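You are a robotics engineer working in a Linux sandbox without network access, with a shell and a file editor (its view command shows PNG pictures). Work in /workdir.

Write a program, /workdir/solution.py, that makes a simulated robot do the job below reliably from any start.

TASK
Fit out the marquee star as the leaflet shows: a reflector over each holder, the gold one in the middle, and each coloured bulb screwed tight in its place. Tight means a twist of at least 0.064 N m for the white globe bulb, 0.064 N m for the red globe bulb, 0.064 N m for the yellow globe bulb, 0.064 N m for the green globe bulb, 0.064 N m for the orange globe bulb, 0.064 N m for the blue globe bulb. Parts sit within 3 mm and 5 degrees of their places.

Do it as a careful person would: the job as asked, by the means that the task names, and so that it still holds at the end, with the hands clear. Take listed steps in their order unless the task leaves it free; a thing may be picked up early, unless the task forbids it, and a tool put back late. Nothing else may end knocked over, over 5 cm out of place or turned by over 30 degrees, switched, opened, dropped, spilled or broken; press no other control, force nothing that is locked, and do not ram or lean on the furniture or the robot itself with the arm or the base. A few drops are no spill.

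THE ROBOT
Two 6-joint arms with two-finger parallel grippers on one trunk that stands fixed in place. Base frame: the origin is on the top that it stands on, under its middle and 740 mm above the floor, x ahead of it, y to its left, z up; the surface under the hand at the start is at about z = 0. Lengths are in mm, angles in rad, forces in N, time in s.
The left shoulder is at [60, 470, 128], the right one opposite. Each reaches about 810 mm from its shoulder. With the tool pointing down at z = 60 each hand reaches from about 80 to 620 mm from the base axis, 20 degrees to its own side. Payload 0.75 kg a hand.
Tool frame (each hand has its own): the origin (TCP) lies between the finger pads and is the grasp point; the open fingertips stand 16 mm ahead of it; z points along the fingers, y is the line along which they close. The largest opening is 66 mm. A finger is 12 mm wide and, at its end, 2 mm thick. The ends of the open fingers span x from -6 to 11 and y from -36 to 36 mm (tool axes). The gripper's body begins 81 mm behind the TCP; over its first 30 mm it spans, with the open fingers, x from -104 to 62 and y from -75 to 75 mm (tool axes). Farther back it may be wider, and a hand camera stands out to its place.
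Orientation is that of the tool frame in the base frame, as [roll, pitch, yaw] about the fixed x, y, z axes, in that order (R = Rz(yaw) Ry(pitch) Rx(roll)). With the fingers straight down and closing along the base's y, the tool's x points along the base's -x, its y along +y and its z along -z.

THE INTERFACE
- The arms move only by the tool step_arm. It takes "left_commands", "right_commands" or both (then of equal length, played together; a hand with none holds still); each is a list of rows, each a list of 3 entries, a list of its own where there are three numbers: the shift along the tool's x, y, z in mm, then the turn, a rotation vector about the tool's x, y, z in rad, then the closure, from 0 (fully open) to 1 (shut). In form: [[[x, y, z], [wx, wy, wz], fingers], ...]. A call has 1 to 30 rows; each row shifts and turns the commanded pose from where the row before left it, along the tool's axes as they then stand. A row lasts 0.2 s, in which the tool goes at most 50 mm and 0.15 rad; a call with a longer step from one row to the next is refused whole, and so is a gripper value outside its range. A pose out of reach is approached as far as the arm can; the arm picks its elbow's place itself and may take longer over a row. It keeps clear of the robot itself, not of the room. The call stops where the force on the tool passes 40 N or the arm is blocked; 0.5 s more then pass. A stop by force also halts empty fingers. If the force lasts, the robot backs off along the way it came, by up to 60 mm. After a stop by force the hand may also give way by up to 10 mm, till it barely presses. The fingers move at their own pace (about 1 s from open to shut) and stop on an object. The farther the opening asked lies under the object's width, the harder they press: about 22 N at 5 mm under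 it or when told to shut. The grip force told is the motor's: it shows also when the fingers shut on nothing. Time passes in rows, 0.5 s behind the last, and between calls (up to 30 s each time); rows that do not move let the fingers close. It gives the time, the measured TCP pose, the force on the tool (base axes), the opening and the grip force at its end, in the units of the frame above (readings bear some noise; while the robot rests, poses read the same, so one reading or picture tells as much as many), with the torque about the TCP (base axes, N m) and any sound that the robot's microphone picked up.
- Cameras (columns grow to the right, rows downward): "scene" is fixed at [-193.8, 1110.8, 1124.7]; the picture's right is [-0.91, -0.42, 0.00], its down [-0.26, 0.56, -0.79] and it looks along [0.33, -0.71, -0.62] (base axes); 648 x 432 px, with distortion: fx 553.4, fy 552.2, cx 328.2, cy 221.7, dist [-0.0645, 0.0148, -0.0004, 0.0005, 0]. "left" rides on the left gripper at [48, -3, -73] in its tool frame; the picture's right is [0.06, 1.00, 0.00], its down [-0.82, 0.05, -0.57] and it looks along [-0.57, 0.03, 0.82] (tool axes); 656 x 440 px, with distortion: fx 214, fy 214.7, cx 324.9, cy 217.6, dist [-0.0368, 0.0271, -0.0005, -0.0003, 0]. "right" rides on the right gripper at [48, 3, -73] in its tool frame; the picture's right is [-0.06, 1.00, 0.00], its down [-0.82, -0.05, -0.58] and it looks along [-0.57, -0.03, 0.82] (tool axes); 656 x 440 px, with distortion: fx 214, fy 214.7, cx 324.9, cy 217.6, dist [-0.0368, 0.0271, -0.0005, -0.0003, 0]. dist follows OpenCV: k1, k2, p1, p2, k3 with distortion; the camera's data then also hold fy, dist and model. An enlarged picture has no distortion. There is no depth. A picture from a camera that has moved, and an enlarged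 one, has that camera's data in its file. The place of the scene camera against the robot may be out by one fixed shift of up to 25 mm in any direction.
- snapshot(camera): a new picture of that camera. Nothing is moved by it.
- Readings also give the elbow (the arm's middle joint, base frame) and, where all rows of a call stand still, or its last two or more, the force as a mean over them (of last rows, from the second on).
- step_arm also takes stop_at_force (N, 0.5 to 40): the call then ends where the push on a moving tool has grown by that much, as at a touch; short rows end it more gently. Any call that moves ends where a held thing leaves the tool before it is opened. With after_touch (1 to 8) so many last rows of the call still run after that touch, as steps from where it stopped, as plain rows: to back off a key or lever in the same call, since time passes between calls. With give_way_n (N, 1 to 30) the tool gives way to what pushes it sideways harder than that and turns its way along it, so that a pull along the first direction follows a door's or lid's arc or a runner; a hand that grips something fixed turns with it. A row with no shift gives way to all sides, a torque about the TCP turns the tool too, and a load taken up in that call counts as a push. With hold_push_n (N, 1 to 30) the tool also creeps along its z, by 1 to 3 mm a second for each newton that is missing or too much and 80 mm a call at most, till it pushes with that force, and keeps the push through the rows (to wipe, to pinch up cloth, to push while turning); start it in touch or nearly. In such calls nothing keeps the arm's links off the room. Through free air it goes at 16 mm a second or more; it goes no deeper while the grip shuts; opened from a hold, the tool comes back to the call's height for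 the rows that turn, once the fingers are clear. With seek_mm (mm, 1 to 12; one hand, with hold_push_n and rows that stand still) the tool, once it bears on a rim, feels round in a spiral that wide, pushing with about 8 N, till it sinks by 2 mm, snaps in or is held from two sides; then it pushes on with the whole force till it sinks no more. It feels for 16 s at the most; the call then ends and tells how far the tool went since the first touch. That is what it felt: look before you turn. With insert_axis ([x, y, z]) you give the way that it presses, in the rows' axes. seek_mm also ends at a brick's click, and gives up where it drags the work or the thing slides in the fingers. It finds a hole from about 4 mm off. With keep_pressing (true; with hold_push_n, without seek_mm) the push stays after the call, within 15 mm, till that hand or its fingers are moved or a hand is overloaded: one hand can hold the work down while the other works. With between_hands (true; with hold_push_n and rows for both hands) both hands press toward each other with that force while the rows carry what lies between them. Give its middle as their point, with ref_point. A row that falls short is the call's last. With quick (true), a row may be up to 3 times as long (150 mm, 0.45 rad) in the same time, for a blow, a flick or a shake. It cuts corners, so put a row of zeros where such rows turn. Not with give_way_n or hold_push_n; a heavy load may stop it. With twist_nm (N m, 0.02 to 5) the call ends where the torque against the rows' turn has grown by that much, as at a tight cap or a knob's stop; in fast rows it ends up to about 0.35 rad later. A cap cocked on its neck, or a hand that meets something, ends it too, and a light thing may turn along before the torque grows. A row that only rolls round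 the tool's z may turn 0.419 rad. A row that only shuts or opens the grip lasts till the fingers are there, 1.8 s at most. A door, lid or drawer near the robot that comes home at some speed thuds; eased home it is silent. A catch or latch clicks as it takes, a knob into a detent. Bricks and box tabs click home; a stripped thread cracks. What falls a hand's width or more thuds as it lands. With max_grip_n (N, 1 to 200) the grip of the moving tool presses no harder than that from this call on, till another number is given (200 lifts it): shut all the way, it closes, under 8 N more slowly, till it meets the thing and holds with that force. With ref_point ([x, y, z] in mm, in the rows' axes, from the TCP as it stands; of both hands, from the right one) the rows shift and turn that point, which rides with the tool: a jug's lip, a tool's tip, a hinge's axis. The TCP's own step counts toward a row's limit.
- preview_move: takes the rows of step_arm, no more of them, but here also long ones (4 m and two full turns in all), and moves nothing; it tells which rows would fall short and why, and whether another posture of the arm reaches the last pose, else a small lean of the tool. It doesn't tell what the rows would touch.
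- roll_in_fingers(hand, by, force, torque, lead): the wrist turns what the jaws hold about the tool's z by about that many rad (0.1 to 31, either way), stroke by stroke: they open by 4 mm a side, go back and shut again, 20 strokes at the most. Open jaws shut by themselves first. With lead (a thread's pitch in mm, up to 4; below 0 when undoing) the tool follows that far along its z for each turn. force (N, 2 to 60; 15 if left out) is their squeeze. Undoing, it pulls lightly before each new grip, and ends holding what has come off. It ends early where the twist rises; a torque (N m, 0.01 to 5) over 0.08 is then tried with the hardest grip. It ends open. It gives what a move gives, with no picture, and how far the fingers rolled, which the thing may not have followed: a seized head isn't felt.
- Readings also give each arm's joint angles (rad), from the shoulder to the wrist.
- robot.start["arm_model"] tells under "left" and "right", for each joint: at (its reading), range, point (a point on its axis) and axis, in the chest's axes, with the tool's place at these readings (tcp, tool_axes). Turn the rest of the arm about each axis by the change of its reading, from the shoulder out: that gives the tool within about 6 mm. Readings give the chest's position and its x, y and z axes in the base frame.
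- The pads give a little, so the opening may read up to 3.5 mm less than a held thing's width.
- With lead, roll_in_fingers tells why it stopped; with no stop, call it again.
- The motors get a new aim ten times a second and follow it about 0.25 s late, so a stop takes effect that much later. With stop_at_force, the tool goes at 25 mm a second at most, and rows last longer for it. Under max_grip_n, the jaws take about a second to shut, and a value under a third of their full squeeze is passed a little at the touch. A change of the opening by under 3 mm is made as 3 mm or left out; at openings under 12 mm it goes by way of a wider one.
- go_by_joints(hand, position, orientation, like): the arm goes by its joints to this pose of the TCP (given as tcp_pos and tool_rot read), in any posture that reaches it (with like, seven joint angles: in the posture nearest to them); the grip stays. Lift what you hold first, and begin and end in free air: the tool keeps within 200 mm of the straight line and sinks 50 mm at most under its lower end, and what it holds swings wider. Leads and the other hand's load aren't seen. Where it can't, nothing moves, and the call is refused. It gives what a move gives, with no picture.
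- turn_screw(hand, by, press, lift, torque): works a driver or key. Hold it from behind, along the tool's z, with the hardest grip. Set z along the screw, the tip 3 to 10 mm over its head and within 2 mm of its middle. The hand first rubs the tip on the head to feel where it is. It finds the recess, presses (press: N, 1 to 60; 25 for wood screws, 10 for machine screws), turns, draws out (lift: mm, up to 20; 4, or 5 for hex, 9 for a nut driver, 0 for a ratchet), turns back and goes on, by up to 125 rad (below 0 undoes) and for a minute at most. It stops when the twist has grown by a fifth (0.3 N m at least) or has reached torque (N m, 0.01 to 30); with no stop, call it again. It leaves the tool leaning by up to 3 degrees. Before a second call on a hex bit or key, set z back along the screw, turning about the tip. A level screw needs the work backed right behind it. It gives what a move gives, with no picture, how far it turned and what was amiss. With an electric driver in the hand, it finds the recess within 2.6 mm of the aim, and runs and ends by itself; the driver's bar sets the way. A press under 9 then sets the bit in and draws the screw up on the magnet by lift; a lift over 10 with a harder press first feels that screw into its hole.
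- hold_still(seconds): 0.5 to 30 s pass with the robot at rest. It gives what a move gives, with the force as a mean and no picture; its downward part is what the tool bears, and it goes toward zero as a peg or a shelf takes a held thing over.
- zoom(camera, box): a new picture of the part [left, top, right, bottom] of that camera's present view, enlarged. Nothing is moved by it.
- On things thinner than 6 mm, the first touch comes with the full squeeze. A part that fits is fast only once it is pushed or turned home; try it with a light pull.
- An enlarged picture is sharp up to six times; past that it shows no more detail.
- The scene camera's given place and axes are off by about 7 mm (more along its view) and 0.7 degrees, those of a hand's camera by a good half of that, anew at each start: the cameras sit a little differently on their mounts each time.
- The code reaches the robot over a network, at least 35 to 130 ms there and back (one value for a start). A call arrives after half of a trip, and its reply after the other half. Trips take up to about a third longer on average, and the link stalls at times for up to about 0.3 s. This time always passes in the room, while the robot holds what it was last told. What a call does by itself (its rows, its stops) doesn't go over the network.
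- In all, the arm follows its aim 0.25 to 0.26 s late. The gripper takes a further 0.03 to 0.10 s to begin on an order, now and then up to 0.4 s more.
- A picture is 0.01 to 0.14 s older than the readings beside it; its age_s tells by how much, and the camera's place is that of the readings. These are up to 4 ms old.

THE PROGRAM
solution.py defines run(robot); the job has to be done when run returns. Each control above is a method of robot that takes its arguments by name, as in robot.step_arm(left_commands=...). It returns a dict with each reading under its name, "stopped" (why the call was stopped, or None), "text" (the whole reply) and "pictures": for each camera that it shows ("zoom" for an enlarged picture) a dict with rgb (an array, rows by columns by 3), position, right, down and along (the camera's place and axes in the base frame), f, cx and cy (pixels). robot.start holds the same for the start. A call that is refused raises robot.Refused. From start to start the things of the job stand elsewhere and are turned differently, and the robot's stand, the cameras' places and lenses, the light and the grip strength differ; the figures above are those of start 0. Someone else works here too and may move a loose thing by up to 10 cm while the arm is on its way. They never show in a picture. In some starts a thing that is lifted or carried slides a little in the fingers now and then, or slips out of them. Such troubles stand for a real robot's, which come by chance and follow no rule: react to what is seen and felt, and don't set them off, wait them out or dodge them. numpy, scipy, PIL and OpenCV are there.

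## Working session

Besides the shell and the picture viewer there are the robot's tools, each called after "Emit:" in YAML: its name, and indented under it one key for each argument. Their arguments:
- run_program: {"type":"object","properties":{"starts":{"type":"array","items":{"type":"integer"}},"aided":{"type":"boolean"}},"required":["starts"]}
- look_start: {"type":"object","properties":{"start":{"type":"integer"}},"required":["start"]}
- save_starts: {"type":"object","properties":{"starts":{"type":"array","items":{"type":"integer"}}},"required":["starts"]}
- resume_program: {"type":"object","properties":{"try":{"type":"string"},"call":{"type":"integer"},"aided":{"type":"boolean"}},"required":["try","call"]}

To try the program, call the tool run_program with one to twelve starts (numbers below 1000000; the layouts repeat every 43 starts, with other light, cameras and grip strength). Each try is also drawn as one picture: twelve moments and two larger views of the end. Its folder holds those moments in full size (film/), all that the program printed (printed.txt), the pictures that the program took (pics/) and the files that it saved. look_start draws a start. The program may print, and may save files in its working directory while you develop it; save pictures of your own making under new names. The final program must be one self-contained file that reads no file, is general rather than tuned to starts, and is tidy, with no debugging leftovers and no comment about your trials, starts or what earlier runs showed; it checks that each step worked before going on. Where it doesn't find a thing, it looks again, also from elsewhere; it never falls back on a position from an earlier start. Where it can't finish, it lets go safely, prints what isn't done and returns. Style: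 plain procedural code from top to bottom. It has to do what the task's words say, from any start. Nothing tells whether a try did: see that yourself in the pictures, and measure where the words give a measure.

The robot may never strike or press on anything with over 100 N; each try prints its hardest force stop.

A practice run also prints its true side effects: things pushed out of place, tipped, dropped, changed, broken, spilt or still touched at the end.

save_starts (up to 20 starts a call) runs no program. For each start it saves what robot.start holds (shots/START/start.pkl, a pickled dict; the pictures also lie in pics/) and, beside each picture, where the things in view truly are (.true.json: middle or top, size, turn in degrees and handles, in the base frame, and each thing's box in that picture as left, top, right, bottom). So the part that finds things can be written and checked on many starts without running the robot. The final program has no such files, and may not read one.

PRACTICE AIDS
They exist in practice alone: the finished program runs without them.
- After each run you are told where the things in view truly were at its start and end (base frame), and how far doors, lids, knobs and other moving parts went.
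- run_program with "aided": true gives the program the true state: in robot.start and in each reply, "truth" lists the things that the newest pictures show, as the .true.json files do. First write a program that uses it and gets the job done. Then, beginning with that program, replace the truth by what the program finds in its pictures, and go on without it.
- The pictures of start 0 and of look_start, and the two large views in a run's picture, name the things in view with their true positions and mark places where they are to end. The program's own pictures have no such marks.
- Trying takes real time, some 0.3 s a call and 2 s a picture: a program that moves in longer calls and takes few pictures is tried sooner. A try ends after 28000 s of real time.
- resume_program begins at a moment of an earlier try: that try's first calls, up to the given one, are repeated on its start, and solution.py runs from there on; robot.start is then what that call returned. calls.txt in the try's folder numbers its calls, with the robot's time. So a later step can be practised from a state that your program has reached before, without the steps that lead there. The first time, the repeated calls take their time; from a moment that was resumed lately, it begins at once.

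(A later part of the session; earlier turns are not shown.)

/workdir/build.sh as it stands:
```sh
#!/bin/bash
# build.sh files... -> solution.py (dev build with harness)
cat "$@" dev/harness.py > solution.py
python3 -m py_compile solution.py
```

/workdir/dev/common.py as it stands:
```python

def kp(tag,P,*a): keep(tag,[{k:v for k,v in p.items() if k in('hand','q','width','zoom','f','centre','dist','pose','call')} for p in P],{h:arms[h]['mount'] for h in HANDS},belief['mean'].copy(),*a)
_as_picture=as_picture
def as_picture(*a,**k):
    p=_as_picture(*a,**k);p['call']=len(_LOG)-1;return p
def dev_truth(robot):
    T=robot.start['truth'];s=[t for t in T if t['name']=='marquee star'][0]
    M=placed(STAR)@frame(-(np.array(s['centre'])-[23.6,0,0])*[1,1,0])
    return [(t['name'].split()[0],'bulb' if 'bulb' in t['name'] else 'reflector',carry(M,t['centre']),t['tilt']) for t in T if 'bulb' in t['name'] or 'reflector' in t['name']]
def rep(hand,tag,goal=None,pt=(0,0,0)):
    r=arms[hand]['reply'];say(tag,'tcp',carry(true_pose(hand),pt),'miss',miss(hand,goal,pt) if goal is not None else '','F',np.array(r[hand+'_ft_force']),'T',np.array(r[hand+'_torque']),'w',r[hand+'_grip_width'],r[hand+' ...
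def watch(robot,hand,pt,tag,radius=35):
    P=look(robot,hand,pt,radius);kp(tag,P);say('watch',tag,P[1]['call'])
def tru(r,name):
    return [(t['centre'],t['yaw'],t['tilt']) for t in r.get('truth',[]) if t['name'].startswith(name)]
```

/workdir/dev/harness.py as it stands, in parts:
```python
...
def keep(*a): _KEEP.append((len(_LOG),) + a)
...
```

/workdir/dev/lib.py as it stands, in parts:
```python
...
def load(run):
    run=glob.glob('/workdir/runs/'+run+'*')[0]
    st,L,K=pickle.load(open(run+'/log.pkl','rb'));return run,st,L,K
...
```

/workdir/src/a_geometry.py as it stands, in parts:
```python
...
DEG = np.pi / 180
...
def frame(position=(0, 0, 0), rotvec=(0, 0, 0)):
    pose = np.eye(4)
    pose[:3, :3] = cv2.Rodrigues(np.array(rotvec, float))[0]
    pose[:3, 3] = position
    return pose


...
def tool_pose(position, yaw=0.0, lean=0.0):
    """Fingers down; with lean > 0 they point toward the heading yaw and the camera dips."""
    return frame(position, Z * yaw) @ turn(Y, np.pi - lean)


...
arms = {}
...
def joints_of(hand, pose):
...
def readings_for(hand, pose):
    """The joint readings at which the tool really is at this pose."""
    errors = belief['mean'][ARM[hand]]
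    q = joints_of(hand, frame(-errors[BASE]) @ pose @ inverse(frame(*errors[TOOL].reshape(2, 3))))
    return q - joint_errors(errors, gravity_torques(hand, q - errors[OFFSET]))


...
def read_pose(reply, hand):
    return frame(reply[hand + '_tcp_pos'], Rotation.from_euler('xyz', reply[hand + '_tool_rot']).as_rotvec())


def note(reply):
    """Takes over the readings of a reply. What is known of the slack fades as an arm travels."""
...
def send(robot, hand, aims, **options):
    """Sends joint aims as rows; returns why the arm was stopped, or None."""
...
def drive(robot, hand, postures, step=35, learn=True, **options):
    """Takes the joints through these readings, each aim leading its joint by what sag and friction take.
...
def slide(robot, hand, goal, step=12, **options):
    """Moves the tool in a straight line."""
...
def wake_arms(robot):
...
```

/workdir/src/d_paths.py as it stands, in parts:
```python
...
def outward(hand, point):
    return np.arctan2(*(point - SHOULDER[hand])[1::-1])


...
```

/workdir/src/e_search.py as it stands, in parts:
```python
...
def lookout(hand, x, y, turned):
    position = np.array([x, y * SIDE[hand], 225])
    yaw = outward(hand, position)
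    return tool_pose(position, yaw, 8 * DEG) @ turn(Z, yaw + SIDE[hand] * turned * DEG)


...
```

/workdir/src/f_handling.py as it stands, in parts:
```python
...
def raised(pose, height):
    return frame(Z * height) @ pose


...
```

```bash
cd /workdir && cat > t26.py <<'E'
exec(open('dev/lib.py').read())
run,st,L,K=load(sys.argv[1]);h=sys.argv[2];a,b=int(sys.argv[3]),int(sys.argv[4])
np.set_printoptions(precision=1,suppress=True,linewidth=220,formatter={'float':lambda x:'%6.1f'%x})
cmd=None;qp=None
for i,(n,kw,r,aim) in enumerate(L[:b]):
    if n=='go_by_joints' and kw['hand']==h: cmd=frame(kw['position'],Rotation.from_euler('xyz',kw['orientation']).as_rotvec());ap=joints_of(h,cmd);qp=joints_of(h,read_pose(r,h))
    rows=kw.get(h+'_commands')
    if not rows: continue
    for s,w,c in rows: cmd=cmd@frame(s,w)
    q=joints_of(h,read_pose(r,h));A=joints_of(h,cmd)
    if i>=a: print(i,len(rows),'dq',(q-qp)[:5]*1e3,'aim-q',(A-q)*1e3,'xyz',cmd[:3,3]-read_pose(r,h)[:3,3],'q2 %.2f'%q[2])
    qp=q
E
python3 t26.py 017_start5 left 0 160
```

```text
2 8 dq [ 221.4 -916.4 1138.0   -4.2 -377.0] aim-q [   3.8  -19.2    6.7   -2.0  -14.4    4.7] xyz [   0.0    0.5    2.5] q2 1.89
4 4 dq [-133.8  356.6 -269.1   -0.6  -83.7] aim-q [  -6.5    9.3  -22.5   -1.7   -3.1   -6.9] xyz [   2.4   -6.3    4.4] q2 1.63
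6 6 dq [ -64.0  383.8 -467.3   -0.0   75.2] aim-q [   0.8    3.2  -21.0   -2.7    6.6    9.1] xyz [   1.7   -2.3    5.3] q2 1.16
8 6 dq [ -90.7  251.4 -376.8   -1.1  126.4] aim-q [  -4.8    3.6  -26.3   -2.4   10.8    1.1] xyz [  -1.3   -3.3    6.4] q2 0.78
10 5 dq [-164.7  -70.1  124.8   31.7  -60.0] aim-q [  -3.6  -42.1   -0.9    2.2   -3.6   -8.1] xyz [  -2.7    2.7   21.0] q2 0.91
12 9 dq [ 296.2  338.3 -583.5    0.6  239.9] aim-q [  -1.1  -21.5   18.4   -0.3  -14.8   -1.0] xyz [  -1.1    0.3    6.6] q2 0.32
14 13 dq [ 154.8 -1262.5 1598.0    3.2 -334.0] aim-q [  -5.7  -18.3   -2.9    0.9    0.5  -13.0] xyz [  -1.7   -0.0    5.0] q2 1.92
22 10 dq [-183.4   78.6   49.1   -5.5   21.6] aim-q [  -6.2    3.4    0.8   -1.0    3.1    5.3] xyz [  -1.5   -0.5   -1.0] q2 1.97
24 6 dq [ 390.5  437.6 -398.6   -1.5  -52.0] aim-q [   4.1    4.3  -25.3   -1.4    7.1    9.8] xyz [   4.9   -1.3    6.1] q2 1.57
26 6 dq [ 165.6  605.0 -893.4   -2.9  282.1] aim-q [   2.4   -2.0  -20.4    0.1    4.4    3.9] xyz [   2.4    0.5    7.2] q2 0.68
28 11 dq [-397.6 -1106.6 1212.6   10.6 -237.8] aim-q [   0.3  -16.4    3.8   -3.4   -8.5   -4.0] xyz [  -0.9    0.0    2.7] q2 1.89
42 8 dq [ 191.3  629.9  -74.3 -132.6 -529.2] aim-q [   3.9   -0.2  -15.5   -6.2   -2.0   11.3] xyz [   5.3   -2.5    4.7] q2 1.82
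45 4 dq [   3.0   80.4   52.6  -17.3 -137.9] aim-q [   2.5   -3.7    2.0   -2.8    0.3    2.0] xyz [  -0.1    0.7    0.9] q2 1.87
46 1 dq [  -0.6    0.9    0.3    1.7    6.8] aim-q [   1.5  -18.4   -6.4   -7.5    2.8    6.9] xyz [   2.9   -2.3    8.6] q2 1.87
47 1 dq [  -0.1    0.1   -1.3   -8.1   -0.1] aim-q [   1.6  -18.5   -5.1    0.5    2.8   -4.3] xyz [   3.0   -1.0    8.2] q2 1.87
48 3 dq [   0.6  -44.1  -35.6    5.2   79.4] aim-q [   1.0  -36.9  -10.7    0.9    4.9   -1.3] xyz [   4.6   -2.1   16.7] q2 1.83
51 11 dq [-544.5  705.7 -1298.1  145.4  539.6] aim-q [  -3.2    8.6  -44.8    2.5   20.5   -4.3] xyz [   0.7   -4.3    9.2] q2 0.53
54 2 dq [  -3.1   24.0   13.4    2.9  -23.3] aim-q [  -1.3   -6.8   -2.2   -4.1   -2.2   -1.1] xyz [  -0.8   -1.8    4.9] q2 0.55
57 2 dq [   0.6   38.8   -7.8    0.2   -3.0] aim-q [  -0.3   -5.5  -11.1   -2.1   -5.9    1.1] xyz [   1.3   -3.7    7.1] q2 0.54
60 1 dq [  -0.2    3.4   -5.9   -1.7   -0.4] aim-q [  -0.1   -8.9   -5.3   -0.4   -5.4    3.0] xyz [   1.2   -2.5    7.2] q2 0.53
61 4 dq [  -0.1   13.8 -168.8    2.9  148.0] aim-q [   0.1   -8.0  -12.0   -3.5    5.3    4.8] xyz [  -0.1   -1.3    8.6] q2 0.37
64 1 dq [  -0.2    0.4   -0.7    0.0    0.3] aim-q [   0.3   -8.3  -11.4   -3.6    4.9    5.1] xyz [   0.0   -1.2    8.6] q2 0.36
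65 25 dq [ 331.8 -105.1  328.5  214.7  167.8] aim-q [   3.2  -47.6   -1.2    2.7    2.1   -4.0] xyz [   2.8    0.4   24.7] q2 0.69
68 4 dq [   3.9   19.9   77.9    3.0 -115.2] aim-q [   1.1  -11.2   10.9    0.2  -11.8   -0.1] xyz [   0.8    0.1    2.5] q2 0.77
69 1 dq [   0.8    6.4   -5.9    0.0    2.1] aim-q [  -1.2  -13.3    2.7    1.4   -6.4    1.6] xyz [   1.2   -1.5    5.9] q2 0.76
70 1 dq [  -0.3   -1.2    2.6   -9.0    1.3] aim-q [  -0.1  -28.8   -5.8   -2.7    5.4    1.2] xyz [   1.7   -2.4   16.3] q2 0.77
71 1 dq [  -0.4    0.7   -5.7    0.8    6.9] aim-q [   0.3  -29.5   -0.1   -3.5   -1.5    2.2] xyz [   1.7   -2.3   14.9] q2 0.76
72 3 dq [  -0.9  -11.7  -57.9    0.2   73.5] aim-q [   1.2  -57.6    0.4    1.8   -6.1    2.4] xyz [   3.7   -2.1   29.2] q2 0.70
75 30 dq [-211.6   74.6 -285.1 -243.4 -389.9] aim-q [  -1.0   -4.8   -5.4   -6.6   -1.1    7.1] xyz [  -0.8   -2.1    5.1] q2 0.42
78 2 dq [   0.6    2.3   81.4   -2.2  -50.4] aim-q [  -2.6   -2.8  -13.7   -4.0    4.0    2.0] xyz [  -0.8   -3.0    6.5] q2 0.50
81 1 dq [  -0.4   20.0  -47.6    3.5   29.2] aim-q [  -3.2  -18.1    6.7   -2.3  -13.3   -3.2] xyz [  -0.8   -3.1   10.0] q2 0.45
84 1 dq [  -0.3    0.4    3.8   -1.4   -8.0] aim-q [  -0.2  -32.5   -4.4   -8.0   -2.9    0.3] xyz [   0.2   -3.1   22.6] q2 0.46
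85 1 dq [   0.8   -1.3   13.6   -5.6   -6.5] aim-q [  -1.2  -30.8  -14.2   -2.9    6.2    1.3] xyz [   0.5   -3.0   24.5] q2 0.47
86 1 dq [   2.0    1.4   -2.7   -3.0   -0.5] aim-q [  -2.5  -33.5    2.1    2.3   -6.2   -2.5] xyz [   0.4   -2.5   21.1] q2 0.47
87 1 dq [   0.4    1.1   -0.6   -0.6   -1.5] aim-q [  -0.8  -33.2    0.0   -4.8   -3.7   -1.2] xyz [   0.1   -2.6   21.5] q2 0.47
88 1 dq [  -0.7   -2.1  -10.6    0.3   12.7] aim-q [   0.3  -30.0   10.1   -6.7   -8.9    1.2] xyz [  -0.3   -1.5   16.1] q2 0.46
89 1 dq [  -0.1   -0.0  -13.4    0.9    0.3] aim-q [  -0.3  -32.1   12.8   -6.4  -10.1    2.2] xyz [  -0.7   -1.5   16.6] q2 0.44
92 1 dq [   0.2    1.7   -8.0   -1.4   12.5] aim-q [  -0.6  -33.9    7.4   -5.0   -9.6   -0.4] xyz [  -0.1   -2.1   19.6] q2 0.43
95 2 dq [   0.6   39.6   -5.7   -2.0  -10.5] aim-q [  -1.0  -11.4    5.1   -3.6   -7.6    0.0] xyz [  -0.4   -1.7    5.9] q2 0.43
98 1 dq [  -0.3    7.2   -2.4   -2.9    2.6] aim-q [  -0.7  -18.6    7.5   -0.7  -10.2    0.1] xyz [   0.5   -1.7    9.8] q2 0.43
99 4 dq [   0.0   29.1 -189.8    1.3  153.7] aim-q [  -0.5   -9.0  -12.0   -1.5    3.8   -3.0] xyz [   0.2   -1.3    9.8] q2 0.24
102 1 dq [   0.3    7.6  -17.5    1.7   10.6] aim-q [  -0.8  -16.6    5.5   -3.2   -6.8   -3.9] xyz [  -0.4   -1.4    9.1] q2 0.22
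103 9 dq [ 155.5 -655.5 1214.1   47.3 -290.3] aim-q [   5.3  -47.9    3.0   -1.3    1.7   -1.7] xyz [   2.0    1.0   20.3] q2 1.43
106 4 dq [   6.9   59.6   52.8    0.1 -105.5] aim-q [   3.7   -2.6    1.7   -3.1   -4.4    0.0] xyz [   1.1    0.4    0.7] q2 1.49
107 1 dq [   1.5    2.5   -1.2   -6.8   -3.1] aim-q [   0.1  -27.4   -2.1   -2.3   -6.4   -1.6] xyz [   2.8   -3.4   12.8] q2 1.49
108 1 dq [   0.3   -1.4    1.1    1.1   -7.7] aim-q [  -0.2  -26.0   -3.2   -3.4    1.3   -2.1] xyz [   1.7   -2.7   12.4] q2 1.49
109 3 dq [  -0.3  -36.0  -36.3   -1.0   71.3] aim-q [   0.1  -48.1   -4.4   -2.2   -0.7    1.0] xyz [   2.8   -3.3   22.7] q2 1.45
112 9 dq [-174.3  346.3 -714.8   -2.5  371.0] aim-q [  -2.4  -10.3    2.2   -2.3   -6.9    2.3] xyz [  -0.7   -2.0    5.0] q2 0.74
115 2 dq [  -0.1   12.3   31.0    0.2  -43.3] aim-q [  -4.8  -15.1   17.9    2.3  -13.6   -4.2] xyz [  -2.2   -0.6    2.9] q2 0.77
118 1 dq [  -0.8    0.4    4.2   -0.6    2.4] aim-q [   0.1  -35.2    4.7   -6.1   -7.9   -0.0] xyz [   0.2   -2.2   18.0] q2 0.77
119 1 dq [  -0.4    0.5    7.3   -4.1  -17.2] aim-q [  -0.2  -35.4    1.6   -1.9   -0.3   -0.5] xyz [   0.3   -1.3   19.0] q2 0.78
120 1 dq [   0.5   -1.4    5.2    2.8   -1.6] aim-q [  -1.2  -33.4    3.6    0.4    3.4   -0.7] xyz [  -0.5   -0.3   17.2] q2 0.78
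121 1 dq [  -0.5    0.1    7.8    1.3   -0.7] aim-q [  -0.2  -34.9    1.1   -5.6    2.3   -1.9] xyz [  -0.5   -1.4   18.7] q2 0.79
122 1 dq [   0.5   -0.3    2.2   -1.8   -4.1] aim-q [  -1.2  -34.5    6.7   -3.8   -6.1   -1.4] xyz [  -0.4   -1.8   16.9] q2 0.79
123 1 dq [  -0.6   -1.1    7.5    0.2   -8.4] aim-q [  -0.0  -33.6    1.4   -5.2   -0.8    0.2] xyz [  -0.0   -1.8   18.0] q2 0.80
126 1 dq [   1.5   38.2  -93.9   -7.0  106.3] aim-q [   3.7   -4.7  -17.7   -4.9    9.4    2.7] xyz [   2.2   -1.2    7.8] q2 0.71
129 1 dq [  -0.3    0.5   -8.4    2.0   -3.1] aim-q [   0.6  -29.4    3.1   -0.7  -10.7   -0.9] xyz [   1.7   -2.1   15.3] q2 0.70
130 1 dq [   0.1    0.6  -14.8   -1.1    4.1] aim-q [   0.1  -29.5    9.6    1.5  -12.7   -0.7] xyz [   1.2   -1.1   13.5] q2 0.68
131 1 dq [  -0.5    1.2   -3.2    1.6    6.2] aim-q [   0.8  -30.1   -2.1    0.5    2.1    1.1] xyz [   1.1   -0.6   17.2] q2 0.68
132 1 dq [   0.0   -0.0   -0.3   -0.0    0.3] aim-q [   0.2  -28.9   -5.0    1.9    5.3   -0.4] xyz [   1.0   -0.6   17.5] q2 0.68
133 1 dq [   0.7    0.1   -9.9    2.7   13.0] aim-q [  -0.5  -29.1    4.6   -0.1   -6.0   -1.2] xyz [   0.5   -1.1   14.7] q2 0.67
134 1 dq [   0.0   -1.7   -1.9    0.4   -0.4] aim-q [   0.2  -27.2   -3.4   -6.2   -1.8   -0.4] xyz [   0.2   -2.2   16.1] q2 0.67
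137 1 dq [   4.7   45.9  -53.4  -12.4   45.4] aim-q [   2.9  -10.5   -4.5   -4.7   -1.2    1.9] xyz [   1.5   -0.9    7.1] q2 0.61
140 1 dq [   0.7    2.4   -5.1   -3.3    6.4] aim-q [  -0.9  -34.3    6.2   -3.9   -2.5   -1.8] xyz [  -0.7   -1.2   17.1] q2 0.61
141 1 dq [  -0.1   -0.4    0.3   -0.0    0.0] aim-q [   0.0  -31.6    0.8   -5.4    1.2   -0.8] xyz [  -0.4   -1.3   17.2] q2 0.61
142 1 dq [   0.0   -0.0   -0.3   -0.0    0.3] aim-q [  -0.1  -31.9    1.4   -5.5    2.0   -1.0] xyz [  -0.6   -1.2   17.2] q2 0.61
143 1 dq [  -0.4   -1.7   -0.0   -0.6    7.7] aim-q [   0.2  -30.2    1.1   -5.2   -4.4    0.3] xyz [   0.3   -2.0   16.3] q2 0.61
144 1 dq [   0.2    2.2   -3.8   -1.4   -4.5] aim-q [  -0.4  -34.1    4.9   -0.8  -10.3   -2.2] xyz [   1.1   -2.1   17.3] q2 0.61
145 1 dq [   0.3   -1.7    2.8   -0.2    1.8] aim-q [  -0.5  -30.3   -1.7    0.4   -0.6   -1.4] xyz [   0.8   -1.5   17.2] q2 0.61
148 1 dq [   1.5   -0.3    0.7   -1.2   -9.5] aim-q [  -1.6  -31.6    0.4    2.7   -2.1   -0.4] xyz [   0.6   -1.5   17.4] q2 0.61
149 1 dq [  -0.1    0.7   -2.2    3.8    3.9] aim-q [  -0.1  -32.6    3.3   -4.3    4.0   -0.9] xyz [  -0.9   -0.3   17.0] q2 0.61
150 1 dq [  -0.0    1.7   -3.1   -2.2    3.2] aim-q [  -0.1  -33.6    4.2   -4.8    4.5   -1.0] xyz [  -1.1   -0.2   17.3] q2 0.60
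151 1 dq [  -0.5   -1.8   -5.8   -1.9   17.4] aim-q [   0.3  -30.2    6.9   -3.7   -9.3   -0.6] xyz [   0.5   -1.6   14.5] q2 0.60
152 1 dq [   0.5    0.6   -1.5   -0.5   -4.1] aim-q [  -0.7  -32.5    2.6    1.2  -11.4   -1.5] xyz [   1.6   -2.4   17.1] q2 0.60
153 1 dq [  -0.2   -0.0   -6.8   -0.4   -0.2] aim-q [   0.1  -31.9    7.9    0.6  -11.8   -0.8] xyz [   1.2   -1.4   15.3] q2 0.59
156 1 dq [  -4.1   -4.1   37.4    9.8  -31.4] aim-q [  -1.9  -55.7    6.1   -2.8   -2.7   -1.9] xyz [  -0.5   -2.0   28.9] q2 0.63
```

```bash
cd /workdir && cat > dev/e8.py <<'E'

def run(robot):
    wake_arms(robot);h='right'
    drive(robot,'left',[readings_for('left',lookout('left',230,330,30))])
    def raw(tag,d,n=1):
        send(robot,h,[arms[h]['aim']+np.array(d)*1e-3/n*(i+1) for i in range(n)]);keep(tag)
    for name,pose in (('lean',tool_pose(np.array([352,-47,150.]),outward(h,np.array([352,-47,0.])),30*DEG)),('vert',tool_pose(np.array([352,-47,150.]),outward(h,np.array([352,-47,0.])),0))):
        drive(robot,h,[readings_for(h,raised(pose,30))]);slide(robot,h,pose);keep(name)
        for i in range(6): raw('zero',np.zeros(6))
        for i in range(2): note(robot.hold_still(seconds=1.5));keep('hold')
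        raw('unlead',[0,-19,0,0,0,0])
        for i in range(6): raw('zero',np.zeros(6))
        for i in range(12): raw('w+',[0,0,0,0,2,0])
        for i in range(12): raw('w-',[0,0,0,0,-2,0])
        for i in range(10): raw('r+',[0,0,0,2,0,0])
        for i in range(14): raw('s+',[0,3,0,0,0,0])
        for n in (1,4):
            for i in range(6):
                raw('up',[0,-70,0,0,0,0]);raw('down%d'%n,[0,70,0,0,0,0],n)
        for i in range(6):
            raw('up',[-10,-70,-30,-15,-20,0]);raw('downall',[10,70,30,15,20,0],2)
E
./build.sh src/*.py dev/common.py dev/e8.py
```

```text
(no output)
```

Emit:
run_program:
  starts: [5]

```text
start 5: the program ran to its end; ended at 196 s after 205 calls; force stops 0; side effects: none; picture: runs/018_start5/film.png
truly, at the start (base frame, mm): gold reflector middle [374.0, 273.0, 20.0], turned -90.0 degrees; silver reflector middle [540.0, 308.0, 17.0], turned -84.0 degrees; silver reflector middle [216.0, 268.0, 20.0], turned -1.0 degrees; silver reflector middle [374.0, 168.0, 20.0], turned -90.0 degrees; silver reflector middle [469.0, 168.0, 20.0], turned -90.0 degrees; silver reflector middle [279.0, 273.0, 20.0], turned -90.0 degrees; white globe bulb middle [438.0, -442.0, 20.0], turned 126.0 degrees; red globe bulb middle [360.0, -201.0, 35.0], turned 102.0 degrees; yellow globe bulb middle [512.0, -300.0, 31.0], turned -179.0 degrees; green globe bulb middle [469.0, -262.0, 42.0], turned -90.0 degrees; orange globe bulb middle [279.0, -262.0, 42.0], turned -90.0 degrees; blue globe bulb middle [277.0, -464.0, 20.0], turned -111.0 degrees; marquee star middle [376.0, -47.0, 32.0], turned -90.0 degrees; black project board middle [374.0, -47.0, 13.0], turned -90.0 degrees; marquee star leaflet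 middle [644.0, -47.0, 133.0], turned -90.0 degrees; blue t-shirt middle [353.0, 485.0, 46.0], its own corners (two of the hem, then the upper outer ends) [[310.0, 386.0, 2.0], [328.0, 418.0, 1.0], [392.0, 388.0, 30.0], [378.0, 389.0, 4.0]], the middle of its top edge [374.0, 543.0, 79.0], 12% lying open
truly, at the end (base frame, mm): gold reflector middle [374.0, 273.0, 20.0], turned -90.0 degrees; silver reflector middle [540.0, 308.0, 17.0], turned -84.0 degrees; silver reflector middle [216.0, 268.0, 20.0], turned -1.0 degrees; silver reflector middle [374.0, 168.0, 20.0], turned -90.0 degrees; silver reflector middle [469.0, 168.0, 20.0], turned -90.0 degrees; silver reflector middle [279.0, 273.0, 20.0], turned -90.0 degrees; white globe bulb middle [438.0, -442.0, 20.0], turned 126.0 degrees; red globe bulb middle [360.0, -201.0, 35.0], turned 102.0 degrees; yellow globe bulb middle [512.0, -300.0, 31.0], turned -179.0 degrees; green globe bulb middle [469.0, -262.0, 42.0], turned -90.0 degrees; orange globe bulb middle [279.0, -262.0, 42.0], turned -90.0 degrees; blue globe bulb middle [277.0, -464.0, 20.0], turned -111.0 degrees; marquee star middle [376.0, -47.0, 32.0], turned -90.0 degrees; black project board middle [374.0, -47.0, 13.0], turned -90.0 degrees; blue t-shirt middle [353.0, 485.0, 46.0], its own corners (two of the hem, then the upper outer ends) [[310.0, 386.0, 2.0], [328.0, 418.0, 1.0], [392.0, 388.0, 30.0], [378.0, 389.0, 4.0]], the middle of its top edge [374.0, 543.0, 79.0], 12% lying open; marquee star leaflet middle [644.0, -47.0, 133.0], turned -90.0 degrees
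```

```bash
cd /workdir && cat > t27.py <<'E'
exec(open('dev/lib.py').read())
run,st,L,K=load('018');h='right'
np.set_printoptions(precision=1,suppress=True,linewidth=220,formatter={'float':lambda x:'%5.0f'%x})
last=None
for n,tag in K:
    _,kw,r,aim=L[n-1];j=np.array(r[h+'_joint angles']);q=joints_of(h,read_pose(r,h))
    if tag in('lean','vert'): q0=q;a0=aim[h];p0=read_pose(r,h)[:3,3];print(tag,q*100,(aim[h]-q)*1e3);continue
    if tag=='up': continue
    d=read_pose(r,h)[:3,3]-p0
    print('%-7s'%tag,'aim',((aim[h]-a0)*1e3)[[1,3,4]],'q',((q-q0)*1e3)[:5],'xyz %5.1f %5.1f %5.1f'%tuple(d),'F',np.array(r[h+'_ft_force']))
E
python3 t27.py | sed 's/  */ /g'
```

```text
lean [ 97 42 143 0 76 -0] [ -1 -4 3 2 -5 -2]
zero aim [ 0 0 0] q [ -0 -0 3 0 -2] xyz -0.1 -0.3 -0.6 F [ 1 2 3]
zero aim [ 0 0 0] q [ -0 0 2 0 -0] xyz -0.2 -0.4 -0.9 F [ 1 1 3]
zero aim [ 0 0 0] q [ -0 0 4 0 -2] xyz -0.2 -0.6 -1.3 F [ 0 0 2]
zero aim [ 0 0 0] q [ -0 0 5 0 -3] xyz -0.3 -0.7 -1.6 F [ -0 1 2]
zero aim [ 0 0 0] q [ -1 2 4 0 -1] xyz -0.2 -0.7 -2.1 F [ 0 0 2]
zero aim [ 0 0 0] q [ -1 2 4 0 -2] xyz -0.2 -0.8 -2.3 F [ 0 -1 2]
hold aim [ 0 0 0] q [ -0 2 5 0 -2] xyz -0.3 -0.7 -2.4 F [ -2 -1 2]
hold aim [ 0 0 0] q [ -0 3 4 0 -0] xyz -0.3 -0.8 -2.8 F [ -2 -1 1]
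unlead aim [ -19 0 0] q [ -1 2 6 7 1] xyz -1.2 -1.1 -3.6 F [ -1 -1 -2]
zero aim [ -19 0 0] q [ -1 2 5 -1 1] xyz -0.3 -1.7 -3.4 F [ 1 0 1]
zero aim [ -19 0 0] q [ -1 2 5 -1 2] xyz -0.3 -1.6 -3.3 F [ 0 0 -0]
zero aim [ -19 0 0] q [ -1 1 6 -1 -1] xyz -0.3 -1.6 -3.1 F [ 0 -1 -0]
zero aim [ -19 0 0] q [ -1 2 6 -1 -0] xyz -0.3 -1.5 -3.0 F [ 0 0 -0]
zero aim [ -19 0 0] q [ -1 2 5 -1 0] xyz -0.3 -1.4 -2.9 F [ 0 -0 0]
zero aim [ -19 0 0] q [ -1 2 4 -1 0] xyz -0.3 -1.2 -2.9 F [ 0 1 -1]
w+ aim [ -19 0 2] q [ -1 2 4 -1 1] xyz -0.3 -1.2 -2.8 F [ 1 1 0]
w+ aim [ -19 0 4] q [ -0 1 6 -1 -2] xyz -0.3 -1.1 -2.8 F [ 2 4 1]
w+ aim [ -19 0 6] q [ -0 2 6 5 -2] xyz -1.0 -0.6 -2.8 F [ 3 5 2]
w+ aim [ -19 0 8] q [ 0 2 5 3 -0] xyz -1.1 -0.8 -3.0 F [ 3 4 2]
w+ aim [ -19 0 10] q [ -1 1 7 -1 -1] xyz -0.5 -1.5 -3.1 F [ 3 4 0]
w+ aim [ -19 0 12] q [ -1 1 8 -1 -1] xyz -0.6 -1.7 -3.2 F [ 3 3 1]
w+ aim [ -19 0 14] q [ -0 1 7 6 10] xyz -2.6 -2.6 -4.2 F [ 0 1 -1]
w+ aim [ -19 0 16] q [ -1 0 7 7 10] xyz -2.4 -2.8 -4.1 F [ 1 2 0]
w+ aim [ -19 0 18] q [ -2 0 7 5 12] xyz -2.1 -3.2 -4.1 F [ 0 1 -1]
w+ aim [ -19 0 20] q [ -2 0 7 5 11] xyz -2.1 -3.3 -4.1 F [ 2 2 0]
w+ aim [ -19 0 22] q [ -2 -0 8 6 11] xyz -2.0 -3.5 -4.2 F [ 3 4 1]
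w+ aim [ -19 0 24] q [ -2 0 8 6 13] xyz -2.1 -3.7 -4.4 F [ 4 4 2]
w- aim [ -19 0 22] q [ -2 -1 11 6 11] xyz -2.4 -4.1 -4.8 F [ 3 4 0]
w- aim [ -19 0 20] q [ -2 -1 12 6 11] xyz -2.5 -4.3 -4.9 F [ 3 3 1]
w- aim [ -19 0 18] q [ -2 -1 12 2 10] xyz -2.4 -4.4 -5.0 F [ 1 2 -0]
w- aim [ -19 0 16] q [ -1 -1 11 2 13] xyz -2.6 -4.5 -5.0 F [ -1 -1 -2]
w- aim [ -19 0 14] q [ -1 -2 12 1 11] xyz -2.6 -4.4 -4.8 F [ -0 -0 -2]
w- aim [ -19 0 12] q [ -1 -2 11 2 14] xyz -2.7 -4.5 -4.6 F [ -3 -1 -2]
w- aim [ -19 0 10] q [ -1 -2 11 5 12] xyz -2.8 -4.1 -4.3 F [ -1 0 -1]
w- aim [ -19 0 8] q [ -2 -1 9 5 13] xyz -2.5 -3.9 -4.2 F [ -1 -0 -1]
w- aim [ -19 0 6] q [ -2 -2 10 5 11] xyz -2.4 -3.8 -3.9 F [ -2 -2 -1]
w- aim [ -19 0 4] q [ -3 -1 8 -0 2] xyz -0.3 -2.8 -2.6 F [ 2 4 1]
w- aim [ -19 0 2] q [ -3 -1 8 -0 2] xyz -0.3 -2.9 -2.7 F [ 3 2 0]
w- aim [ -19 0 0] q [ -3 -1 8 -0 2] xyz -0.3 -2.9 -2.7 F [ 0 0 -1]
r+ aim [ -19 2 0] q [ -3 -1 8 -0 3] xyz -0.3 -2.8 -2.5 F [ -0 0 -1]
r+ aim [ -19 4 0] q [ -1 -3 10 -3 -0] xyz -0.7 -2.6 -2.4 F [ 1 1 1]
r+ aim [ -19 6 0] q [ -2 -2 9 13 -2] xyz -1.7 -1.1 -1.9 F [ 0 2 0]
r+ aim [ -19 8 0] q [ -3 -2 8 17 -2] xyz -1.7 -1.1 -1.8 F [ -1 -0 -1]
r+ aim [ -19 10 0] q [ -3 -2 8 17 -1] xyz -1.6 -1.1 -1.7 F [ 0 0 -1]
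r+ aim [ -19 12 0] q [ -3 -2 7 17 -1] xyz -1.6 -1.0 -1.6 F [ 0 -0 -0]
r+ aim [ -19 14 0] q [ -3 -2 7 15 -1] xyz -1.6 -1.0 -1.5 F [ -0 -0 -2]
r+ aim [ -19 16 0] q [ -3 -2 7 15 -1] xyz -1.6 -1.0 -1.5 F [ 2 2 -0]
r+ aim [ -19 18 0] q [ -3 -3 8 15 -1] xyz -1.7 -1.1 -1.5 F [ 1 1 0]
r+ aim [ -19 20 0] q [ -3 -3 8 21 -1] xyz -2.1 -0.8 -1.5 F [ 1 0 -1]
s+ aim [ -16 20 0] q [ -3 -3 8 21 -1] xyz -2.1 -0.9 -1.5 F [ 1 2 1]
s+ aim [ -13 20 0] q [ -2 -3 9 19 -6] xyz -2.0 -0.2 -1.3 F [ 2 2 1]
s+ aim [ -10 20 0] q [ -2 -3 9 23 -7] xyz -2.3 0.1 -1.5 F [ 1 1 1]
s+ aim [ -7 20 0] q [ -3 -3 11 23 -10] xyz -2.2 0.1 -1.6 F [ 1 2 2]
s+ aim [ -4 20 0] q [ -2 -2 10 20 -3] xyz -2.4 -0.7 -2.1 F [ -1 -3 0]
s+ aim [ -1 20 0] q [ -1 -1 7 19 -0] xyz -2.8 -0.4 -2.1 F [ -1 -2 0]
s+ aim [ 2 20 0] q [ -1 4 9 22 -2] xyz -3.0 -0.2 -5.2 F [ -3 -4 -0]
s+ aim [ 5 20 0] q [ -1 6 7 22 -0] xyz -2.8 -0.1 -5.8 F [ -2 -2 1]
s+ aim [ 8 20 0] q [ -2 8 9 20 -2] xyz -2.6 -0.3 -7.0 F [ -2 -4 -1]
s+ aim [ 11 20 0] q [ -1 9 9 20 -1] xyz -2.8 -0.3 -7.6 F [ -1 -1 1]
s+ aim [ 14 20 0] q [ -2 11 9 21 -8] xyz -2.1 0.5 -8.4 F [ 1 -0 2]
s+ aim [ 17 20 0] q [ -0 18 8 17 -4] xyz -2.5 0.2 -12.2 F [ -2 -3 0]
s+ aim [ 20 20 0] q [ -0 21 9 20 -4] xyz -2.9 0.4 -13.9 F [ -1 -2 0]
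s+ aim [ 23 20 0] q [ -0 22 10 20 -8] xyz -2.7 0.7 -14.2 F [ 0 -1 2]
down1 aim [ 23 20 0] q [ 3 26 9 20 -3] xyz -4.2 1.2 -16.4 F [ -2 -3 -0]
down1 aim [ 23 20 0] q [ 3 18 9 17 -2] xyz -4.1 0.9 -12.6 F [ -1 -1 2]
down1 aim [ 23 20 0] q [ 1 11 19 19 -11] xyz -4.3 -0.5 -11.8 F [ 0 0 2]
down1 aim [ 23 20 0] q [ 0 12 17 19 -4] xyz -4.3 -1.3 -12.4 F [ -1 1 2]
down1 aim [ 23 20 0] q [ -1 11 17 25 -7] xyz -4.1 -0.9 -11.4 F [ 0 1 2]
down1 aim [ 23 20 0] q [ -1 14 19 23 -7] xyz -4.1 -1.5 -13.6 F [ -1 -3 1]
down4 aim [ 23 20 0] q [ -2 22 10 26 -2] xyz -3.0 -0.3 -14.8 F [ -1 -2 1]
down4 aim [ 23 20 0] q [ 1 21 6 22 -5] xyz -3.2 1.6 -12.8 F [ 0 1 2]
down4 aim [ 23 20 0] q [ 0 23 7 22 -6] xyz -2.8 1.5 -13.9 F [ -1 -2 0]
down4 aim [ 23 20 0] q [ -5 23 6 27 1] xyz -1.9 -0.5 -14.1 F [ -3 -3 0]
down4 aim [ 23 20 0] q [ -3 25 4 23 -3] xyz -1.5 0.8 -14.0 F [ -2 -2 1]
down4 aim [ 23 20 0] q [ -3 21 6 23 -3] xyz -1.7 0.5 -12.4 F [ -0 1 2]
downall aim [ 23 20 0] q [ -8 20 3 29 -7] xyz 0.6 0.7 -10.8 F [ 1 1 2]
downall aim [ 23 20 0] q [ -6 18 11 25 -13] xyz -0.5 0.0 -12.3 F [ 0 1 2]
downall aim [ 23 20 0] q [ -5 25 -7 20 -2] xyz 1.2 2.4 -10.0 F [ 0 0 1]
downall aim [ 23 20 0] q [ -2 25 -9 17 -2] xyz 0.6 3.5 -9.2 F [ 1 1 2]
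downall aim [ 23 20 0] q [ -2 20 1 18 -7] xyz -0.4 2.0 -10.0 F [ 1 2 2]
downall aim [ 23 20 0] q [ -2 17 7 20 -8] xyz -1.5 1.0 -10.7 F [ 0 0 1]
vert [ 96 77 79 -0 159 -0] [ -2 0 -9 -1 3 4]
zero aim [ 0 0 0] q [ 0 -0 4 -0 -3] xyz -0.2 -0.1 -1.1 F [ 2 2 2]
zero aim [ 0 0 0] q [ 0 -0 5 0 -4] xyz -0.2 -0.2 -1.3 F [ -1 -1 1]
zero aim [ 0 0 0] q [ -0 1 3 1 -1] xyz -0.2 -0.3 -1.5 F [ 0 -0 1]
zero aim [ 0 0 0] q [ -1 0 5 1 -2] xyz -0.1 -0.6 -1.6 F [ -1 -1 2]
zero aim [ 0 0 0] q [ -1 0 6 1 -3] xyz -0.1 -0.6 -1.8 F [ -0 -0 1]
zero aim [ 0 0 0] q [ -1 -0 7 1 -4] xyz -0.1 -0.7 -2.0 F [ -1 -0 1]
hold aim [ 0 0 0] q [ -1 1 7 1 -4] xyz 0.0 -0.7 -2.5 F [ -1 -1 1]
hold aim [ 0 0 0] q [ -1 1 8 1 -5] xyz 0.1 -0.8 -2.9 F [ 0 -2 1]
unlead aim [ -19 0 0] q [ -4 3 -0 2 7] xyz 0.6 -1.9 -1.2 F [ -5 -6 -4]
zero aim [ -19 0 0] q [ -4 2 0 -3 5] xyz 1.5 -2.3 -0.9 F [ 1 2 1]
zero aim [ -19 0 0] q [ -4 2 -0 -3 5] xyz 1.5 -2.2 -0.9 F [ 1 1 -0]
zero aim [ -19 0 0] q [ -4 2 -1 -3 6] xyz 1.5 -2.2 -0.8 F [ 0 1 0]
zero aim [ -19 0 0] q [ -3 2 -1 -3 6] xyz 1.5 -2.1 -0.8 F [ 2 1 0]
zero aim [ -19 0 0] q [ -3 2 -2 -3 6] xyz 1.5 -2.1 -0.7 F [ 1 2 1]
zero aim [ -19 0 0] q [ -3 2 -2 -3 6] xyz 1.5 -2.1 -0.7 F [ 0 0 0]
w+ aim [ -19 0 2] q [ -3 3 -2 -3 7] xyz 1.5 -2.0 -0.7 F [ 2 1 0]
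w+ aim [ -19 0 4] q [ -3 1 0 -1 4] xyz 1.2 -1.8 -0.6 F [ -1 -2 -1]
w+ aim [ -19 0 6] q [ -3 1 0 -1 4] xyz 1.2 -1.8 -0.5 F [ -1 -1 -1]
w+ aim [ -19 0 8] q [ -3 1 0 -1 4] xyz 1.2 -1.8 -0.5 F [ 3 4 2]
w+ aim [ -19 0 10] q [ -4 1 1 -1 3] xyz 1.2 -1.9 -0.6 F [ 2 3 1]
w+ aim [ -19 0 12] q [ -3 1 0 -3 12] xyz 0.5 -3.3 -0.5 F [ -1 -2 -2]
w+ aim [ -19 0 14] q [ -3 1 0 -3 12] xyz 0.5 -3.3 -0.4 F [ -0 -2 -0]
w+ aim [ -19 0 16] q [ -3 1 0 -3 12] xyz 0.5 -3.3 -0.4 F [ 1 0 0]
w+ aim [ -19 0 18] q [ -3 1 1 -3 12] xyz 0.4 -3.3 -0.4 F [ 1 0 -1]
w+ aim [ -19 0 20] q [ -3 1 -0 -0 19] xyz -0.8 -4.0 -0.5 F [ -1 -2 -0]
w+ aim [ -19 0 22] q [ -3 1 1 -0 19] xyz -0.8 -4.1 -0.5 F [ 2 3 2]
w+ aim [ -19 0 24] q [ -3 1 1 -0 19] xyz -0.9 -4.1 -0.5 F [ 3 3 1]
w- aim [ -19 0 22] q [ -3 -0 2 -0 18] xyz -1.0 -4.2 -0.6 F [ 2 3 2]
w- aim [ -19 0 20] q [ -3 0 2 -0 18] xyz -1.0 -4.1 -0.6 F [ -1 -1 -0]
w- aim [ -19 0 18] q [ -3 1 1 -0 18] xyz -0.9 -4.1 -0.6 F [ -1 0 0]
w- aim [ -19 0 16] q [ -3 1 1 -0 19] xyz -0.9 -4.1 -0.4 F [ -5 -7 -2]
w- aim [ -19 0 14] q [ -3 1 -1 -0 20] xyz -0.8 -4.1 -0.2 F [ -4 -6 -2]
w- aim [ -19 0 12] q [ -3 1 -1 -0 12] xyz 0.1 -2.6 -0.3 F [ 4 6 3]
w- aim [ -19 0 10] q [ -3 2 -2 -0 12] xyz 0.2 -2.6 -0.4 F [ 1 2 0]
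w- aim [ -19 0 8] q [ -3 2 -2 -0 12] xyz 0.2 -2.6 -0.4 F [ -1 -1 -1]
w- aim [ -19 0 6] q [ -3 2 -2 -0 12] xyz 0.2 -2.6 -0.3 F [ -0 -0 -1]
w- aim [ -19 0 4] q [ -3 0 0 -0 9] xyz 0.3 -2.6 -0.2 F [ -3 -5 -2]
w- aim [ -19 0 2] q [ -4 1 -2 -3 5] xyz 1.7 -2.1 -0.1 F [ -0 -1 0]
w- aim [ -19 0 0] q [ -4 2 -3 -3 6] xyz 1.7 -2.0 0.0 F [ -1 -2 0]
r+ aim [ -19 2 0] q [ -4 2 -3 -1 6] xyz 1.4 -1.7 0.0 F [ 0 0 0]
r+ aim [ -19 4 0] q [ -4 2 -3 -1 6] xyz 1.4 -1.7 0.0 F [ 0 0 1]
r+ aim [ -19 6 0] q [ -4 2 -3 -1 6] xyz 1.4 -1.7 0.0 F [ 0 -1 -1]
r+ aim [ -19 8 0] q [ -4 2 -3 -1 6] xyz 1.3 -1.7 0.0 F [ -0 -1 -0]
r+ aim [ -19 10 0] q [ -3 3 -5 9 7] xyz -0.5 -0.1 -0.1 F [ 1 2 2]
r+ aim [ -19 12 0] q [ -3 3 -5 9 7] xyz -0.4 -0.1 -0.1 F [ -1 -2 -1]
r+ aim [ -19 14 0] q [ -3 1 -2 9 4] xyz -0.4 -0.1 0.0 F [ 1 0 0]
r+ aim [ -19 16 0] q [ -3 1 -2 9 4] xyz -0.4 -0.1 -0.1 F [ 1 2 1]
r+ aim [ -19 18 0] q [ -3 2 -3 9 4] xyz -0.4 0.0 -0.1 F [ 0 1 1]
r+ aim [ -19 20 0] q [ -3 2 -3 19 4] xyz -2.1 1.2 0.1 F [ -5 -7 -3]
s+ aim [ -16 20 0] q [ -3 2 -4 21 3] xyz -1.9 1.6 0.2 F [ 1 2 2]
s+ aim [ -13 20 0] q [ -4 1 -3 20 3] xyz -1.7 1.3 0.2 F [ -3 -4 -3]
s+ aim [ -10 20 0] q [ -4 1 -3 20 3] xyz -1.7 1.3 0.2 F [ -1 -2 0]
s+ aim [ -7 20 0] q [ -3 2 -3 20 1] xyz -1.6 1.6 0.0 F [ 2 4 4]
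s+ aim [ -4 20 0] q [ -3 4 -4 19 3] xyz -1.6 1.4 -0.8 F [ -5 -6 -2]
s+ aim [ -1 20 0] q [ -3 4 -1 19 2] xyz -1.8 1.2 -1.8 F [ -3 -5 -1]
s+ aim [ 2 20 0] q [ -4 13 -5 20 5] xyz -1.6 1.3 -5.0 F [ -7 -9 -3]
s+ aim [ 5 20 0] q [ -4 13 -5 20 4] xyz -1.5 1.5 -5.1 F [ -2 -2 1]
s+ aim [ 8 20 0] q [ -4 13 -3 20 1] xyz -1.2 1.8 -5.5 F [ -1 -3 -0]
s+ aim [ 11 20 0] q [ -2 17 -6 18 3] xyz -1.4 2.1 -6.8 F [ -2 -2 1]
s+ aim [ 14 20 0] q [ -2 16 -4 18 -0] xyz -1.3 2.2 -7.0 F [ 0 1 2]
s+ aim [ 17 20 0] q [ -2 28 -6 18 8] xyz -1.8 1.5 -12.3 F [ -6 -8 -3]
s+ aim [ 20 20 0] q [ -2 26 -3 18 4] xyz -1.8 1.5 -12.3 F [ -2 -4 1]
s+ aim [ 23 20 0] q [ -2 27 -5 18 4] xyz -1.5 1.9 -12.5 F [ -2 -1 1]
down1 aim [ 23 20 0] q [ -2 28 -7 18 5] xyz -1.6 2.2 -12.4 F [ -2 -3 -0]
down1 aim [ 23 20 0] q [ -3 29 -10 19 9] xyz -1.3 1.8 -12.0 F [ -3 -5 0]
down1 aim [ 23 20 0] q [ -3 20 -3 18 5] xyz -1.5 1.1 -9.5 F [ 2 1 2]
down1 aim [ 23 20 0] q [ -3 17 8 18 -5] xyz -1.7 0.9 -11.3 F [ 1 1 3]
down1 aim [ 23 20 0] q [ -4 29 5 19 -1] xyz -1.8 0.8 -16.3 F [ -7 -10 -2]
down1 aim [ 23 20 0] q [ -4 35 -13 20 7] xyz -0.6 2.6 -14.1 F [ -7 -8 -2]
down4 aim [ 23 20 0] q [ -3 28 -14 19 8] xyz -1.0 2.7 -10.0 F [ 1 -0 2]
down4 aim [ 23 20 0] q [ -3 31 -15 19 9] xyz -0.7 2.7 -11.1 F [ -1 -1 1]
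down4 aim [ 23 20 0] q [ -3 25 -9 21 2] xyz -1.2 3.1 -10.3 F [ 1 1 2]
down4 aim [ 23 20 0] q [ -3 28 0 20 1] xyz -1.8 1.4 -14.1 F [ -4 -6 -2]
down4 aim [ 23 20 0] q [ -3 22 1 20 2] xyz -1.9 1.2 -11.3 F [ 0 -0 3]
down4 aim [ 23 20 0] q [ -4 29 4 21 2] xyz -2.3 0.8 -15.7 F [ -7 -8 -3]
downall aim [ 23 20 0] q [ -7 26 -10 16 -2] xyz 2.0 2.1 -10.4 F [ 1 2 2]
downall aim [ 23 20 0] q [ -8 26 -11 19 0] xyz 1.8 1.9 -9.9 F [ 2 2 3]
downall aim [ 23 20 0] q [ -5 27 -6 18 -3] xyz 0.7 2.4 -11.8 F [ 0 1 2]
downall aim [ 23 20 0] q [ -7 19 1 17 -8] xyz 1.0 1.4 -10.0 F [ 1 1 2]
downall aim [ 23 20 0] q [ -7 20 6 18 -13] xyz 1.2 1.3 -12.2 F [ 1 2 1]
downall aim [ 23 20 0] q [ -5 25 -6 16 -3] xyz 0.7 2.4 -10.8 F [ 1 2 2]
```

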